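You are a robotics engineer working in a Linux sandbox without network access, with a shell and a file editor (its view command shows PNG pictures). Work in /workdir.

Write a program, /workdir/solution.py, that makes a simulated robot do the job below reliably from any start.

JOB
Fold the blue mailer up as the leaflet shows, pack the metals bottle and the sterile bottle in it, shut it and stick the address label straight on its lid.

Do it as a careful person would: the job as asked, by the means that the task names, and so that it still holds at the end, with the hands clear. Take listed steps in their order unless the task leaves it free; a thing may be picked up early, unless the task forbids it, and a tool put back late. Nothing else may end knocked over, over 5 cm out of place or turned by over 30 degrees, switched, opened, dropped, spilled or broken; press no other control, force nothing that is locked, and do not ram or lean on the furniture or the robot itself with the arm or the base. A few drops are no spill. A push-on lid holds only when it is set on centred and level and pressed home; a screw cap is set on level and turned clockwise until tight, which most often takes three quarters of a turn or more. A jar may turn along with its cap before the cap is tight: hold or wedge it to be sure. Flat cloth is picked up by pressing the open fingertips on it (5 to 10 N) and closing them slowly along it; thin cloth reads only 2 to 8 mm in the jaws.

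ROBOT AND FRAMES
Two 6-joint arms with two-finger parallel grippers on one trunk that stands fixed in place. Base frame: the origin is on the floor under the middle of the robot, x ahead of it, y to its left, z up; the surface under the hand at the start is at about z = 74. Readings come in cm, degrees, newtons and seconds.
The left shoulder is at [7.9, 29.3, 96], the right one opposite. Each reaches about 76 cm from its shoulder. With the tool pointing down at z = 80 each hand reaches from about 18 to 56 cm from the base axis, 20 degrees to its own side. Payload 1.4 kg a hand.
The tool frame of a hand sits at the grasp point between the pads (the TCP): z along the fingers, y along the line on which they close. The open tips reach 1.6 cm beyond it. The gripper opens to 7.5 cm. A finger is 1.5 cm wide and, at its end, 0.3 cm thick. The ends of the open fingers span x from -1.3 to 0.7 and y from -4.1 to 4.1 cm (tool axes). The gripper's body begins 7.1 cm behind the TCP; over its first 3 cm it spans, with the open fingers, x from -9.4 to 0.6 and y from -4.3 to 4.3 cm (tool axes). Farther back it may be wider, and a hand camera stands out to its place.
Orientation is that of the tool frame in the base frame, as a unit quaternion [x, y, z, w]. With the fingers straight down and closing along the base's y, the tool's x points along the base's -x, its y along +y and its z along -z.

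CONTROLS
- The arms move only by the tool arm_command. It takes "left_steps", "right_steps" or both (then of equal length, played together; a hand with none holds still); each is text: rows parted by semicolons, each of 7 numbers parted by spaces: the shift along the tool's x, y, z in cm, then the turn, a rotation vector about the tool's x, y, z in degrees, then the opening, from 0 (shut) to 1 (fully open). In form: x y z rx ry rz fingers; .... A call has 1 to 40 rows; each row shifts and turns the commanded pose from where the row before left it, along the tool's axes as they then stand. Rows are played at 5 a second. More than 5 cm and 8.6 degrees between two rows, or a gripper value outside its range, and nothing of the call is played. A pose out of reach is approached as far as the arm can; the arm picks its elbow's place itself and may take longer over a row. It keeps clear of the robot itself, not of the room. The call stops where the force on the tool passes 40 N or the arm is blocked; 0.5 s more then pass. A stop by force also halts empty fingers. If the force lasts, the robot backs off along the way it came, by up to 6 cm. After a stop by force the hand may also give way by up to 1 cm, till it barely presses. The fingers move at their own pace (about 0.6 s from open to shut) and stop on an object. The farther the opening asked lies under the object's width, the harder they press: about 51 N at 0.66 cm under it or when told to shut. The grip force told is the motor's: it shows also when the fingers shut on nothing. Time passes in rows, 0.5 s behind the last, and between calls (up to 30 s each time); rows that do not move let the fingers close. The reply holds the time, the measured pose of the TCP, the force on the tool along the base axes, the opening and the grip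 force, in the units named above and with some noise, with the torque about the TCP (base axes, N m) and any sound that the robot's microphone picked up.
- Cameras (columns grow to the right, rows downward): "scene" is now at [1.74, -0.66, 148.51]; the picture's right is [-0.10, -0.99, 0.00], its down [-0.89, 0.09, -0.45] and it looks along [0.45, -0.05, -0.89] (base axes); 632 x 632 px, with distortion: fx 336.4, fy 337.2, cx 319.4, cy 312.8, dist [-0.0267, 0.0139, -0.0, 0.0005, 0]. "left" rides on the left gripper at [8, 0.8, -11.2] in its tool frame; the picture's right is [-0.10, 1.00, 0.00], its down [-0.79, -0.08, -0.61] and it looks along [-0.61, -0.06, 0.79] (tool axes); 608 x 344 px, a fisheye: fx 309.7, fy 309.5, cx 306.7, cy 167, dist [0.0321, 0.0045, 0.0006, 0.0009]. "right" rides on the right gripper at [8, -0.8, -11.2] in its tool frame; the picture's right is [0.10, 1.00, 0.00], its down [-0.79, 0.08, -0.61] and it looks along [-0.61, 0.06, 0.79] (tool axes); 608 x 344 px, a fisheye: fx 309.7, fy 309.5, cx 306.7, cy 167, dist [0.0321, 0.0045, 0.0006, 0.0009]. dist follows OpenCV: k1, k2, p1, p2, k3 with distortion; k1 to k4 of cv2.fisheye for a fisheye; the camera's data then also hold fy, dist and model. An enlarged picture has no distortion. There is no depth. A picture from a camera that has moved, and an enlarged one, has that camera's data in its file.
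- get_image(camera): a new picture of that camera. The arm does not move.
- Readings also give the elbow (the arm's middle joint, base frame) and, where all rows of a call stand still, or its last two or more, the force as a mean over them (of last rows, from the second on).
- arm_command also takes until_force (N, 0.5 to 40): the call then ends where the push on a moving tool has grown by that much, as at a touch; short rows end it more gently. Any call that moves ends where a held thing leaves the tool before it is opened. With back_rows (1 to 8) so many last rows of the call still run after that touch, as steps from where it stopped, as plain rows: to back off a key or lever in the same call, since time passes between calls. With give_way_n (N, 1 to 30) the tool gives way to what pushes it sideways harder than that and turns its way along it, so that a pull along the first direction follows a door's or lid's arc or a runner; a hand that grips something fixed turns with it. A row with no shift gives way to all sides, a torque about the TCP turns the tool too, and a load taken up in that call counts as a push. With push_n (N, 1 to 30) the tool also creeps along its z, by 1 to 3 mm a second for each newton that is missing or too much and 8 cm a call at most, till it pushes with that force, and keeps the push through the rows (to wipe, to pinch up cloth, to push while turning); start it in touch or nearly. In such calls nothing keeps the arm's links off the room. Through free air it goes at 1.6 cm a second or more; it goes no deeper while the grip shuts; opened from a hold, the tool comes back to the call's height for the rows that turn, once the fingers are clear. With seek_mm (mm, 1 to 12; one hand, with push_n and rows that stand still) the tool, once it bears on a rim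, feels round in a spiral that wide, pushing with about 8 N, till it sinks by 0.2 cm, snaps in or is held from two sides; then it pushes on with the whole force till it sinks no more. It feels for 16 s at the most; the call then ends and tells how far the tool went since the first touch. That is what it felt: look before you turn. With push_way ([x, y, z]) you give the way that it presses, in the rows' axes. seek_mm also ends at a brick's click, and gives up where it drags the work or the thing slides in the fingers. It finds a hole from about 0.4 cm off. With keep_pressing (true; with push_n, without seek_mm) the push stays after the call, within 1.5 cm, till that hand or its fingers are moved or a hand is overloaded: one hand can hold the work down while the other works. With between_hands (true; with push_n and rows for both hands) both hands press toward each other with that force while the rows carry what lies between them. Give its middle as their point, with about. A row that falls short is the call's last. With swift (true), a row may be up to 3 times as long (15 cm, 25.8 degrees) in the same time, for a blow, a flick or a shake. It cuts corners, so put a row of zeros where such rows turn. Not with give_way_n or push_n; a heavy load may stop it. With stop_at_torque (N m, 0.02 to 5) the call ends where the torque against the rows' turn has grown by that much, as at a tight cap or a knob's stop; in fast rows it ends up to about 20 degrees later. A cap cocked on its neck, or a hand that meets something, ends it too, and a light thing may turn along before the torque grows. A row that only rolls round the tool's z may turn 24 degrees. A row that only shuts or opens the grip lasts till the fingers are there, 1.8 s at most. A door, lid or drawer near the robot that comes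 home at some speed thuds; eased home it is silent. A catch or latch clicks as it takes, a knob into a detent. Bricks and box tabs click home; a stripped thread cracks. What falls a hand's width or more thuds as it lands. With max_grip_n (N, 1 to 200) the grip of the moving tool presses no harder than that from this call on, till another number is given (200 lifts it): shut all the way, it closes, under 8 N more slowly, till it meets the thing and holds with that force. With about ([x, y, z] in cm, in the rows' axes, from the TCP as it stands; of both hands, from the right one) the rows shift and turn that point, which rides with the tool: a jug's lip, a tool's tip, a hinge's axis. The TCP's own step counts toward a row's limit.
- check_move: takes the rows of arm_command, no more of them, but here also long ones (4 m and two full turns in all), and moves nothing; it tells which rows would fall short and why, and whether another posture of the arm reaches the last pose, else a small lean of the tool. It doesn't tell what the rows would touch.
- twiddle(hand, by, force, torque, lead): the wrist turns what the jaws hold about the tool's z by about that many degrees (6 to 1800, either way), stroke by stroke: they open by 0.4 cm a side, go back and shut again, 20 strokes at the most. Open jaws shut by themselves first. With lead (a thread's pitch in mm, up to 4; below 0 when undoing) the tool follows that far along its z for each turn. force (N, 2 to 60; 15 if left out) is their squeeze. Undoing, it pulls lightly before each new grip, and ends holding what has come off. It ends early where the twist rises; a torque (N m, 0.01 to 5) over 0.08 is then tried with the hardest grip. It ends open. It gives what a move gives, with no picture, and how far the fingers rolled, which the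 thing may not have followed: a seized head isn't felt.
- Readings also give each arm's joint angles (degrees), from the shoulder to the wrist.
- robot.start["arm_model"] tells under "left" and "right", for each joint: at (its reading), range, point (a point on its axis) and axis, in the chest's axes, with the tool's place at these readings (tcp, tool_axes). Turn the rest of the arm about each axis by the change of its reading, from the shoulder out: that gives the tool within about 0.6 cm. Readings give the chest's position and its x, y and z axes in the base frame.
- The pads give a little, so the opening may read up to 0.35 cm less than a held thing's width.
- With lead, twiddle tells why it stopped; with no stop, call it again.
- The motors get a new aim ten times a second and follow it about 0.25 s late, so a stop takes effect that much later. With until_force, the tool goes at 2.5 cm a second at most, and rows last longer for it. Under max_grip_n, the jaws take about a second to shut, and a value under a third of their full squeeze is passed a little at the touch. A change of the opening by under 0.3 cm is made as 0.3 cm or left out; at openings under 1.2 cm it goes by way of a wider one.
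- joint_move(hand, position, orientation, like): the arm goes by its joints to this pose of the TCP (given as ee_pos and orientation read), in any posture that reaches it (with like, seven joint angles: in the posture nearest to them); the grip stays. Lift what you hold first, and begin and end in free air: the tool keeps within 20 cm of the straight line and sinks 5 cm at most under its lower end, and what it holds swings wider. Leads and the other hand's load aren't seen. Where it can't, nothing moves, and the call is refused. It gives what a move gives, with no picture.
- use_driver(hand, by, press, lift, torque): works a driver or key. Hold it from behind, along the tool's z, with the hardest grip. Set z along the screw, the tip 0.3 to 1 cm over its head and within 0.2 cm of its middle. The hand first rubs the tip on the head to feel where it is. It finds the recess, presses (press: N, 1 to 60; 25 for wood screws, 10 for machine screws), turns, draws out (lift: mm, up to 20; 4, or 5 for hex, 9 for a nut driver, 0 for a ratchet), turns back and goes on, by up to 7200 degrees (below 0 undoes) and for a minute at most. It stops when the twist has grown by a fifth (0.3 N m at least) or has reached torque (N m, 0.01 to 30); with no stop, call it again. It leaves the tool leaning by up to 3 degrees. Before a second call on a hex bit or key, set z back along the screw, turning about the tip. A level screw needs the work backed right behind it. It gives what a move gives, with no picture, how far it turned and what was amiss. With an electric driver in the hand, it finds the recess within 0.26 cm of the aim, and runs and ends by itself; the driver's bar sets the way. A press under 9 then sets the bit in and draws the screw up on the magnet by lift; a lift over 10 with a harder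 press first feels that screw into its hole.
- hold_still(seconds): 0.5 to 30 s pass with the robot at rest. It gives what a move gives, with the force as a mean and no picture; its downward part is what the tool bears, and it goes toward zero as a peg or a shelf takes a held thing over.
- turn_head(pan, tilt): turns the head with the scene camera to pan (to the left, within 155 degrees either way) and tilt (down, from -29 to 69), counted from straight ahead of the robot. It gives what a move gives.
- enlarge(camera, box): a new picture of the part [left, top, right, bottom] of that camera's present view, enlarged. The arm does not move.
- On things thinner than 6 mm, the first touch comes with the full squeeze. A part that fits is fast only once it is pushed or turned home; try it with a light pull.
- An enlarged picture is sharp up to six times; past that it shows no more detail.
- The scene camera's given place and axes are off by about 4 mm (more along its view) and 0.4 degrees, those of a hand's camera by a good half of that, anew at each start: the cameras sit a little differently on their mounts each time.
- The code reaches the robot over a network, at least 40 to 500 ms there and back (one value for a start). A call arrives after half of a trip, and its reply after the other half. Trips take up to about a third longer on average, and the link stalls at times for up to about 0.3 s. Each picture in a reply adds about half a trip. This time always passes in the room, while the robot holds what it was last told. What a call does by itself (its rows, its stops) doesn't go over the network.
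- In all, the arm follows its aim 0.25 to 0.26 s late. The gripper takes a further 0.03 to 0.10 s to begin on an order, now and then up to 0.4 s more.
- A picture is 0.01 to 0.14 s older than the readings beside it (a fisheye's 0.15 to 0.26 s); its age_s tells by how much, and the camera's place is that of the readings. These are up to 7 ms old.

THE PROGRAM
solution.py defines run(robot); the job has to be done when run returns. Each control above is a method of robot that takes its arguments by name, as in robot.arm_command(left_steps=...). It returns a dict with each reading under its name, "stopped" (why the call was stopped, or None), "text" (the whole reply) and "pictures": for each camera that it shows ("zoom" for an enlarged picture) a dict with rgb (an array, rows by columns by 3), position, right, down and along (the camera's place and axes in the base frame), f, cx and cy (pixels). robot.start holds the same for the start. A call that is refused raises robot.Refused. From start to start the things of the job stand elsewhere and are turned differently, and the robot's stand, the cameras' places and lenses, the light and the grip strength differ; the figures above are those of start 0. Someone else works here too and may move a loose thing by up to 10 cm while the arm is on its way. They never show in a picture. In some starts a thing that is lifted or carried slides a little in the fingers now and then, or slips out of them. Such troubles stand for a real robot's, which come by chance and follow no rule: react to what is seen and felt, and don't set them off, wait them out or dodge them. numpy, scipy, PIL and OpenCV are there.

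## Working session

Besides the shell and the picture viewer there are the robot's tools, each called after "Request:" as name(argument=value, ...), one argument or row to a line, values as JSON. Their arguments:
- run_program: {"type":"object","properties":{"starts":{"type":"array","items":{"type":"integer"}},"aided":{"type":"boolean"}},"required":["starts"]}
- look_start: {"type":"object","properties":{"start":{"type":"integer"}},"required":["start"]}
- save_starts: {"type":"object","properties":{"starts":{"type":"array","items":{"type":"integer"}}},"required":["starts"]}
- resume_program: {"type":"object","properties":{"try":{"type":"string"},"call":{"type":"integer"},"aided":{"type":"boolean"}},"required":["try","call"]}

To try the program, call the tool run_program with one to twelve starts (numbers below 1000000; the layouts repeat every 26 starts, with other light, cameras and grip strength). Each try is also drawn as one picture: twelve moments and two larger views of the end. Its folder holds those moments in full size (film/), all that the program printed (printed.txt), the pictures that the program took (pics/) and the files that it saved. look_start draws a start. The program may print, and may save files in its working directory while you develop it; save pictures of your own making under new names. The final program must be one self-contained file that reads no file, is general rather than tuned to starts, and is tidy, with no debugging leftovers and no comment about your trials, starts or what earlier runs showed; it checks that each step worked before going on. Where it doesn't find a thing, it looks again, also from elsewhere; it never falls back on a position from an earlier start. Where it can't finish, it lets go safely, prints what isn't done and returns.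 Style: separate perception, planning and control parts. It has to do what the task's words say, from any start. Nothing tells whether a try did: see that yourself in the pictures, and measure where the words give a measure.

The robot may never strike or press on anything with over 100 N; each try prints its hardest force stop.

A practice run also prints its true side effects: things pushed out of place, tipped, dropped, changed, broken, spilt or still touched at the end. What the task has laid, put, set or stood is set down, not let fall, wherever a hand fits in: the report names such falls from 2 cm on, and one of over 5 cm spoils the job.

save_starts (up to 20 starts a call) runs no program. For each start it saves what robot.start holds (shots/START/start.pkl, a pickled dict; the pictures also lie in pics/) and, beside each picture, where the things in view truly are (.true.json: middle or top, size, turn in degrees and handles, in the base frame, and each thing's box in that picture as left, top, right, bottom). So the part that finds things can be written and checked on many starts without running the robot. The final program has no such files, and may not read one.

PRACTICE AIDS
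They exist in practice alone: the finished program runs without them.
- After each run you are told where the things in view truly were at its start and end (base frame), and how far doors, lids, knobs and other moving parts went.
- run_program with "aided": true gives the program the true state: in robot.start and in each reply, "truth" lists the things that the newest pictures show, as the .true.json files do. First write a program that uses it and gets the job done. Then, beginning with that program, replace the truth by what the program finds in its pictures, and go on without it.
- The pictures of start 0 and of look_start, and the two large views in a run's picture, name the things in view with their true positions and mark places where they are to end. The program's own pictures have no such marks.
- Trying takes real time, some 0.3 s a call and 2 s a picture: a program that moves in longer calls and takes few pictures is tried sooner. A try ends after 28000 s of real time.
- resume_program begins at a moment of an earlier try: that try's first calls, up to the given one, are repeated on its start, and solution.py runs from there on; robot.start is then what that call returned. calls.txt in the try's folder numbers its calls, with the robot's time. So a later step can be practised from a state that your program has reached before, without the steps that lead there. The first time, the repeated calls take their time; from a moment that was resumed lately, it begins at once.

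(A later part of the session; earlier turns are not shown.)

```bash
cd /workdir && cat b.sh; cat dev*.py 2>/dev/null | head -170; ls; ls runs | tail -22; sed -n 300,345p runs/157_start317/calls.txt | tr '\n' ';'
```

```text
#!/bin/bash
cat p/[0-9]*.py dev.py "$@" > solution.py; python3 -m py_compile solution.py; date


# ---- dev harness ----
import re,pickle,json,time,traceback
np.set_printoptions(precision=1,suppress=True,linewidth=190)
NAMES={'front wall':'front','back wall':'back','lid':'lid','tuck flap':'tuck'}
for _h in HANDS: NAMES|={_h+' front ear':_h+' front ear',_h+' back ear':_h+' back ear',_h+' outer wall':_h+' outer',_h+' wall top':_h+' top',_h+' inner wall':_h+' inner',_h+' lid wing':_h+' wing'}
ab=lambda k:''.join(w[0] for w in k.split()).upper() if ' ' in k else k
LOG=[]
def log(*a):
    LOG.append(' '.join(map(str,a)))
    with open('log.txt','a') as f: f.write(LOG[-1]+'\n')
    if LOUD: print(LOG[-1])
LOUD=False; DETAIL=(); LIMIT=9999
class Limit(BaseException): pass
_read=Arm.read
def dev_read(s,r): _read(s,r); s.grip=r[s.hand+'_finger_force']; s.force=np.array(r[s.hand+'_wrist_force'])
Arm.read=dev_read
class DevBody(Body):
    chk=False; joints=False; snap=(); split=0; n0=0
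    def __init__(s,robot,n=0):
        for h in HANDS: robot.start.setdefault('pictures',{}).setdefault(h,dict(rgb=np.ones((344,608,3))))
        Body.__init__(s,robot); s.truth={}; s.n=n; s.note(robot.start)
    def note(s,r):
        for t in r.get('truth',[]): t['n']=s.n; s.truth[t['name'].replace('blue mailer ','')]=t
        T=s.truth
        if T.get('blue mailer',{}).get('n')!=s.n and all(T.get(k,{}).get('n')==s.n and T[k]['now']>80 for k in ('left wall top','right wall top')):
            l,r=(np.array(T[k]['centre']) for k in ('left wall top','right wall top')); T['blue mailer']=dict(centre=((l+r)/2).round(1).tolist(),yaw=round(np.degrees(np.arctan2(*(r-l)[1::-1]))),tilt=0,n=s.n)
    def call(s,c,**a):
        if s.n>=s.n0+LIMIT: raise Limit
        if c=='arm_command' and s.split and any(f.name in DETAIL for f in traceback.extract_stack()):
            R={k:v.split(';') for k,v in a.items() if k.endswith('steps')}; n=len(next(iter(R.values())))
            if n>s.split+2:
                r=s.call(c,**(a|{k:';'.join(v[:s.split]) for k,v in R.items()}))
                if r['stopped']: return r
                r=s.call(c,**(a|{k:';'.join(v[s.split:]) for k,v in R.items()}))
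                if r['stopped']: w=r['stopped'].split(); w[3]=str(int(w[3])+s.split); r['stopped']=' '.join(w)
                return r
        if c=='arm_command' and s.chk:
            t=s.robot.check_move(**{k:v for k,v in a.items() if k.endswith('steps')})['text']; s.n+=1
            if 'fall short' in t: log('  SHORT',s.n,re.sub(r'row [\d, ]+ \(','(',t)[:150])
        s.n+=1; r=Body.call(s,c,**a); s.note(r)
        if r.get('stopped'): log('  STOP',s.n,r['stopped'][:110])
        h=[l for l in r.get('text','').split('\n') if l.startswith('heard')]
        if h: log('  SOUND',s.n,h[0][:100])
        if c=='arm_command' and any(f.name in DETAIL for f in traceback.extract_stack()):
            s.job.note()
            for k in s.snap:
                cv2.imwrite('snap%04d_%s.png'%(s.n,k),s.robot.get_image(camera=k)['pictures'][k]['rgb'][:,:,::-1])
            s.n+=len(s.snap)
            if s.joints:
                for h,m in s.arms.items():
                    if h+'_steps' in a: log('       aim',s.job.mailer.local(m.aim.tip).round(1),'push',m.aim.push@s.job.mailer.axes,'q',m.q.round(),'lag',m.goal-m.q,'trim',m.trim,'off %.1f %.0f'%(np.linalg.norm(m.sent[0]-m.reading[0]),np.linalg.norm(rotvec_of(m.sent[1].T@m.reading[1]))),a[h+'_steps'].count(';')+1)
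        return r
    def reset(s,h):
        a=s.arms[h]; log('  RESET',s.n,h,(a.command-a.q-a.band).round(1)); Body.reset(s,h)
    def true(s):
        m=s.truth.get('blue mailer')
        return m and Mailer(*m['centre'][:2],m['yaw'],{NAMES[k]:t['now'] for k,t in s.truth.items() if k in NAMES})
_look=Scene.look
def dev_look(s,ranges=None,guesses=({},)):
    g=s.mailer; ov=_look(s,ranges,guesses); b=s.body; T=b.true(); m=s.mailer; T=T and (T.resting_on('back') if m.angles['base']>3 else T); ranges=ranges or {}
    stale={NAMES[k] for k,t in b.truth.items() if k in NAMES and t['n']!=b.n}
    pickle.dump(dict(pic={k:v for k,v in b.reply['pictures']['zoom'].items()},he=b.head_error,ob=s.other_blue,guess=(*g.origin[:2],g.yaw,g.angles),ranges=ranges,guesses=guesses,true=T and (*T.origin[:2],T.yaw,T.angles),stale=stale),open('look%04d.pkl'%b.n,'wb'))
    if T: log(' look#%d (%.1f %.1f %.0f)d%s%+.0f ov%.2f'%(b.n,*m.origin[:2],wrap(m.yaw),(m.origin-T.origin)[:2].round(1),wrap(m.yaw-T.yaw),ov),' '.join('%s=%.0f%s%s'%(ab(k),T.angles[k],'?'*(k in stale),'(%.0f)'%m.angles[k] if abs(m.angles[k]-T.angles[k])>4 else '') for k in PANELS if abs(m.angles[k]-T.angles[k])>8 and k not in stale or (k in ranges and max(abs(T.angles[k]),abs(m.angles[k]))>1.5)))
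    else: log(' look#%d (%.1f %.1f %.0f) ov%.2f'%(b.n,*m.origin[:2],wrap(m.yaw),ov),' '.join('%s=%.0f'%(ab(k),m.angles[k]) for k in ranges))
    b.job.save(); return ov
Scene.look=dev_look
_stray=MailerFinder.stray
def dev_stray(s,m):
    r=_stray(s,m)
    if r>.03 or 'shut' in [f.name for f in traceback.extract_stack()][-6:]: log('  stray %.2f'%r)
    return r
MailerFinder.stray=dev_stray
_find=Scene.find
def dev_find(s,view,name):
    ok=_find(s,view,name)
    if name!='mailer':
        f=s.bench.feeder if name=='label' else s.bench.bottles.get(name); t=s.body.truth.get('address label' if name=='label' else name)
        log(' find#%d'%s.body.n,name[:7],f.pose.round() if ok else 'NOT FOUND',*(('d',f.origin[:2]-t['centre'][:2],round(wrap(f.yaw-t['yaw']))) if ok and t else ()))
        s.body.job.save()
    return ok
Scene.find=dev_find
_near=Scene.label_near
def dev_near(s,g,h,slope=0.):
    f=_near(s,g,h,slope); t=s.body.truth.get('address label'); T=s.body.true()
    log(' label#%d'%s.body.n,'exp',g.pose,round(h,1),'seen',f and f.pose,*(('true',t['centre'],t['yaw'],t.get('tilt'),'?'*(t['n']!=s.body.n),'on box',T.local(t['centre']),round(wrap(t['yaw']-T.yaw))) if t and T else ())); return f
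Scene.label_near=dev_near
_side=Hands.look_from_side
def dev_side(s):
    _side(s); b=s.body; m=s.scene.mailer; T=b.truth
    pickle.dump(dict(pic=b.reply['pictures'],m=(*m.pose,m.angles)),open('side%04d.pkl'%b.n,'wb'))
    log(' side#%d'%b.n,*['%s=%s%s(%.0f)'%(ab(NAMES[k]),round(T[k]['now']) if k in T else '-','?'*(T.get(k,{}).get('n')!=b.n),m.angles[NAMES[k]]) for k in ('lid','tuck flap')]); b.job.save()
Hands.look_from_side=dev_side
def _traced(cls,name,show):
    f=getattr(cls,name)
    def g(s,*a,**k):
        n=s.body.n
        try: r=f(s,*a,**k)
        except Trouble as e: log('  !%s#%d-%d: %s'%(name,n,s.body.n,str(e)[:80])); raise
        if show: log(' %s#%d-%d'%(name,n,s.body.n),show(s,r,*a))
        return r
    setattr(cls,name,g)
for _n,_f in dict(calibrate=lambda s,r,h:'%s %.2f %s %s'%(h,r,s.arms[h].errors.offset,s.arms[h].errors.base),slide=lambda s,r,st,p,f:'%d/%d -> %s'%(len(next(iter(st.values()))),len(p),s.scene.mailer.pose.round()),
    shift=lambda s,r,p:'-> %s'%p[-1].pose.round(),tow=lambda s,r,h,p:'%s -> %s'%(h,p[-1].pose.round()),prise=lambda s,r,p,t,a:'%s %.1f %d'%(p.hand,t,a),push_round=lambda s,r,f,h,e=0*Z:'%s %s %s off %s'%(h,f.panel,e,r),raise_side=None,lock_side=lambda s,r,w,c:'%s clicks %d'%(w.hand,s.body.clicks),
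    carry=lambda s,r,n,p:'%s %s %s -> %s'%(n[:7],p.hand,p.grip,p.goal.pose.round()),shut=lambda s,r,h:h,pin=None,pinch_wing=lambda s,r,h:'%s %.2f/%.0f'%(h,s.arms[h].gap,s.arms[h].grip),hold_lid=lambda s,r,h:'%s %.2f/%.0f'%(h,s.arms[h].gap,s.arms[h].grip),let_go_of_lid=lambda s,r,h:h,take_label=lambda s,r,g:(g.heading,g.pitch),lay_label=None,touch_off=None).items(): _traced(Hands,_n,_f)
for _n in ('set_aside','make_room'): _traced(Job,_n,None)
_route=Surroundings.route
def dev_route(s,a,b,wanted=2.5):
    r=_route(s,a,b,wanted); c=s.clearance(b); ca=s.clearance(a); m=min(map(s.clearance,r))
    if m<min(ca,c,1.5)-.3 or c<.3: log('  LACK',s.hand,round(m,1),b.tip.round(),round(ca,1),round(c,1))
    return r
Surroundings.route=dev_route
class DevJob(Job):
    on=()
    def __init__(s,b): Job.__init__(s,b); b.job=s
    def save(s):
        b=s.body; m=s.mailer; B=s.bench
        json.dump(dict(E={h:a.errors.values.tolist() for h,a in b.arms.items()},bands={h:[a.bands[1].tolist(),a.bands[-1].tolist()] for h,a in b.arms.items()},hg=b.head_grey.tolist(),gg={h:g.tolist() for h,g in b.hand_greys.items()},he=b.head_error.tolist(),m=[*m.origin[:2],m.yaw,m.angles],
            edge=B.edge,ob=s.scene.other_blue.round(1).tolist(),leaflet=B.leaflet.tolist(),feeder=B.feeder and B.feeder.pose.tolist(),bottles={k:v.pose.tolist() for k,v in B.bottles.items()},gap={h:a.aim.gap for h,a in b.arms.items()},n=b.n),open('state%04d.json'%b.n,'w'),default=float)
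    def load(s,S):
        b=s.body; B=s.bench; b.head_error=np.array(S['he']); s.scene.mailer=Mailer(*S['m'])
        for h in HANDS:
            if s.angles[h+' outer']>80:
                L=['front','back']+[h+' '+k for k in ('outer','top','inner','front ear','back ear')]; s.expect(dict.fromkeys(L,90)); s.scene.locked|=set(L)
        B.edge=S['edge']; B.leaflet=np.reshape(S['leaflet'],(-1,3)); B.feeder=S['feeder'] and Frame(*S['feeder']); B.bottles={k:Frame(*v) for k,v in S['bottles'].items()}
        for h,a in b.arms.items(): a.believe(Errors(S['E'][h])); a.bands={1:np.array(S['bands'][h][0]),-1:np.array(S['bands'][h][1])}; Body.reset(b,h)
        b.hand_greys|={h:np.array(g) for h,g in S.get('gg',{}).items()}
        v=b.turn_head(0,62); b.head_grey=np.array(S['hg']) if 'hg' in S else head_grey(v); s.scene.other_blue=np.reshape(S['ob'],(-1,3)) if 'ob' in S else find_leaflet(View(b.head_picture))[1]
    def note(s,t=''):
        m=s.mailer; b=s.body; T=b.true(); st=[f.name for f in traceback.extract_stack() if f.name in DETAIL]
        log('   %d'%b.n,t,*['%s%s%.1f/%.0f <%.0f F%s'%(h[0].upper(),m.local(a.actual.tip).round(1),a.gap,a.grip,np.degrees(np.arctan2(-SIDE[h]*(a.actual.axes[:,2]@m.axes[:,0]),-a.actual.axes[2,2])),(a.force@m.axes).round(0)) for h,a in b.arms.items() if a.actual.tip[2]<90 or (a.actual.tip[2]<99 and abs(m.local(a.actual.tip)[0])<12)],
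            *(['|',m.local(T.origin)[:2].round(1),round(wrap(T.yaw-m.yaw)),*['%s=%.0f%s'%(ab(NAMES[k]),t['now'],'?'*(t['n']!=b.n)) for k,t in sorted(b.truth.items()) if k in NAMES and abs(t['now'])>1.5 and any(o in NAMES[k] for o in s.on)]] if T else []))
    def play(s,first=0,last=99):
        for i,(name,step) in enumerate(s.steps().items()):
            if first<=i<=last:
                t0=time.process_time(); n=s.body.n; log('==',i,name)
                try: step()
                except Trouble as e: print('GAVE UP',i,name,'#%d'%s.body.n,e); log('GAVE UP',e); s.hands.withdraw(); break
                except Exception: print(traceback.format_exc()[-900:]); break
                s.save(); log('   done #%d t%.0f cpu%.0f'%(s.body.n,s.body.reply.get('time',0),time.process_time()-t0))
        else: print('THROUGH #%d'%s.body.n)
def begin(robot,S=None):
    j=DevJob(DevBody(robot,S['n'] if S else 0))
    if S: j.load(S)
    return j
def near(chain,hand,aim,m,other=None,deep=2.5):
    res=[]; balls=arm_balls(chain,aim,hand); gap=aim.gap or 0
    sets=[(k,m.placed(k,P),0) for k,P in SCATTER.items()]
    if other: ob=arm_balls(other[0],other[1],OTHER[hand]); sets+=[('other',gripper_points(other[1].with_gap(other[1].gap or 0)),0),('otherarm',ob[:,:3],ob[:,3])]
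    for k,P,r in sets:
        x,y,z=((P-aim.tip)@aim.axes).T; d=-z; y=abs(y); t=np.maximum(.22+.177*d,.75+.387*(d-3))
        f=np.max([x-.6,(-.6-.93*d-x)*.73,-9.4-x,gap/2-y,(y-gap/2-t)*.95,deep-d,d-8.7],0)-r; f=np.where(d>deep,f,9)
        b=np.max([x-.6,-9.4-x,y-4.5,8.7-d,d-12],0)-r; D=cdist(balls[:,:3],P)-r-balls[:,3:]
        res+=[(f.min(),'finger/'+k),(b.min(),'body/'+k),(D.min(),('cam' if D.min(1).argmin() in(3,4,5) else 'arm')+'/'+k)]
    G=gripper_points(aim.with_gap(gap))[6:]; res+=[(G[:,2].min()-TABLE,'table'),((balls[:,2]-balls[:,3]).min()-TABLE,'arm/table')]
    r=min(res); return '%.1f %s j%.0f'%(r[0],r[1].replace('left ','L').replace('right ','R'),room(chain,aim))
def check(b,**ways):
    args={}
    for h,way in ways.items():
        p,R=b.arms[h].sent; rows=[]
        for aim in way:
            c=aim.tcp-b.arms[h].errors.base; a=b.arms[h]; q=a.chain.closed_form(c,aim.axes)[0]; c,A=a.chain.pose(q-a.slack(q,0))
            rows.append(' '.join('%.3f'%x for x in [*(R.T@(c-p)),*rotvec_of(R.T@A),(aim.gap or 0)/7.5])); p,R=c,A
        args[h+'_steps']=';'.join(rows)
    t=b.robot.check_move(**args)['text']
    return re.sub(r'\s+',' ',t)[:130] if 'fall short' in t else 'ok'
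def gap2(b,L,R):
    A=arm_balls(b.arms['left'].chain,L,'left'); B=arm_balls(b.arms['right'].chain,R,'right'); A=np.vstack([A,np.c_[gripper_points(L),np.zeros(30)]]); B=np.vstack([B,np.c_[gripper_points(R),np.zeros(30)]])
    D=cdist(A[:,:3],B[:,:3])-A[:,3:]-B[:,3]; return '%.1f%s g%.1f'%(D[:19,:19].min(),tuple(map(int,np.unravel_index(D[:19,:19].argmin(),(19,19)))),D.min())
D.pkl
__pycache__
a.txt
b.sh
b.txt
cal.txt
calres.pkl
chk.py
dev.py
devtools.py
dj.sh
dl.sh
dt.sh
e.py
e1.py
e118.py
e119.py
e119b.py
e120.py
e128.py
e142.py
e145.py
e146.py
e147.py
e148.py
e150.py
e156.py
e2.py
e3.py
e4.py
e5.py
e6.py
e7.py
ed.py
exp
full.sh
geo.py
lay.py
ld.py
lg.sh
lk.py
m.py
mont.py
near.py
off.py
p
p_109
p_115
p_117
p_120
p_124
p_127
p_130
p_131
p_141
p_144
p_145
p_150
p_157
p_old
pics
r.sh
rect.py
runs
self.pkl
sheet.png
sheet.py
sheet2.png
shots
snaps.py
sol_152.py
solution.py
src
stall.py
start0
t.png
t1.py
t10.py
t11.py
t12.py
t13.py
t14.py
t15.py
t16.py
t17.py
t18.py
t19.py
t2.py
t20.py
t21.py
t22.py
t23.py
t24.py
t25.py
t26.py
t27.py
t28.py
t3.py
t30.py
t31.py
t32.py
t33.py
t4.py
t40.py
t41.py
t42.py
t43.py
t44.py
t45.py
t46.py
t5.py
t50.py
t51.py
t52.py
t53.py
t54.py
t55.py
t56.py
t57.py
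t58.py
t6.py
t60.py
t61.py
t62.py
t7.py
t70.py
t71.py
t72.py
t73.py
t74.py
t75.py
t8.py
t80.py
t81.py
t82.py
t83.py
t84.py
t9.py
v
v.png
152_start284
152_start285
152_start286
152_start287
152_start288
152_start289
153_start289
154_start289
155_start289
156_start289
157_start309
157_start310
157_start311
157_start312
157_start313
157_start314
157_start315
157_start316
157_start317
157_start318
157_start319
157_start320
300 595.7 s arm_command;301 602.0 s arm_command;302 605.7 s arm_command;303 609.4 s arm_command;304 613.6 s arm_command;305 613.7 s enlarge;306 621.6 s arm_command;307 621.8 s enlarge;308 623.8 s arm_command;309 625.5 s arm_command;310 627.8 s arm_command;311 630.1 s arm_command;312 632.2 s arm_command;313 636.3 s arm_command;314 636.5 s enlarge;315 640.8 s arm_command;316 640.9 s enlarge;317 643.5 s arm_command;318 645.8 s arm_command;319 646.9 s arm_command;320 648.0 s arm_command;321 651.1 s arm_command;322 651.9 s joint_move;323 654.2 s arm_command;324 657.3 s arm_command;325 658.8 s arm_command;326 660.2 s arm_command;327 661.7 s arm_command;328 663.5 s arm_command;329 665.2 s arm_command;330 666.9 s arm_command;331 673.4 s arm_command;332 677.1 s arm_command;333 681.6 s arm_command;334 684.8 s arm_command;335 685.0 s enlarge;336 691.5 s arm_command;337 691.7 s enlarge;338 693.7 s arm_command;339 695.8 s arm_command;340 698.7 s arm_command;341 701.0 s arm_command;342 703.1 s arm_command;343 706.2 s arm_command;344 706.4 s enlarge;345 710.6 s arm_command;
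```

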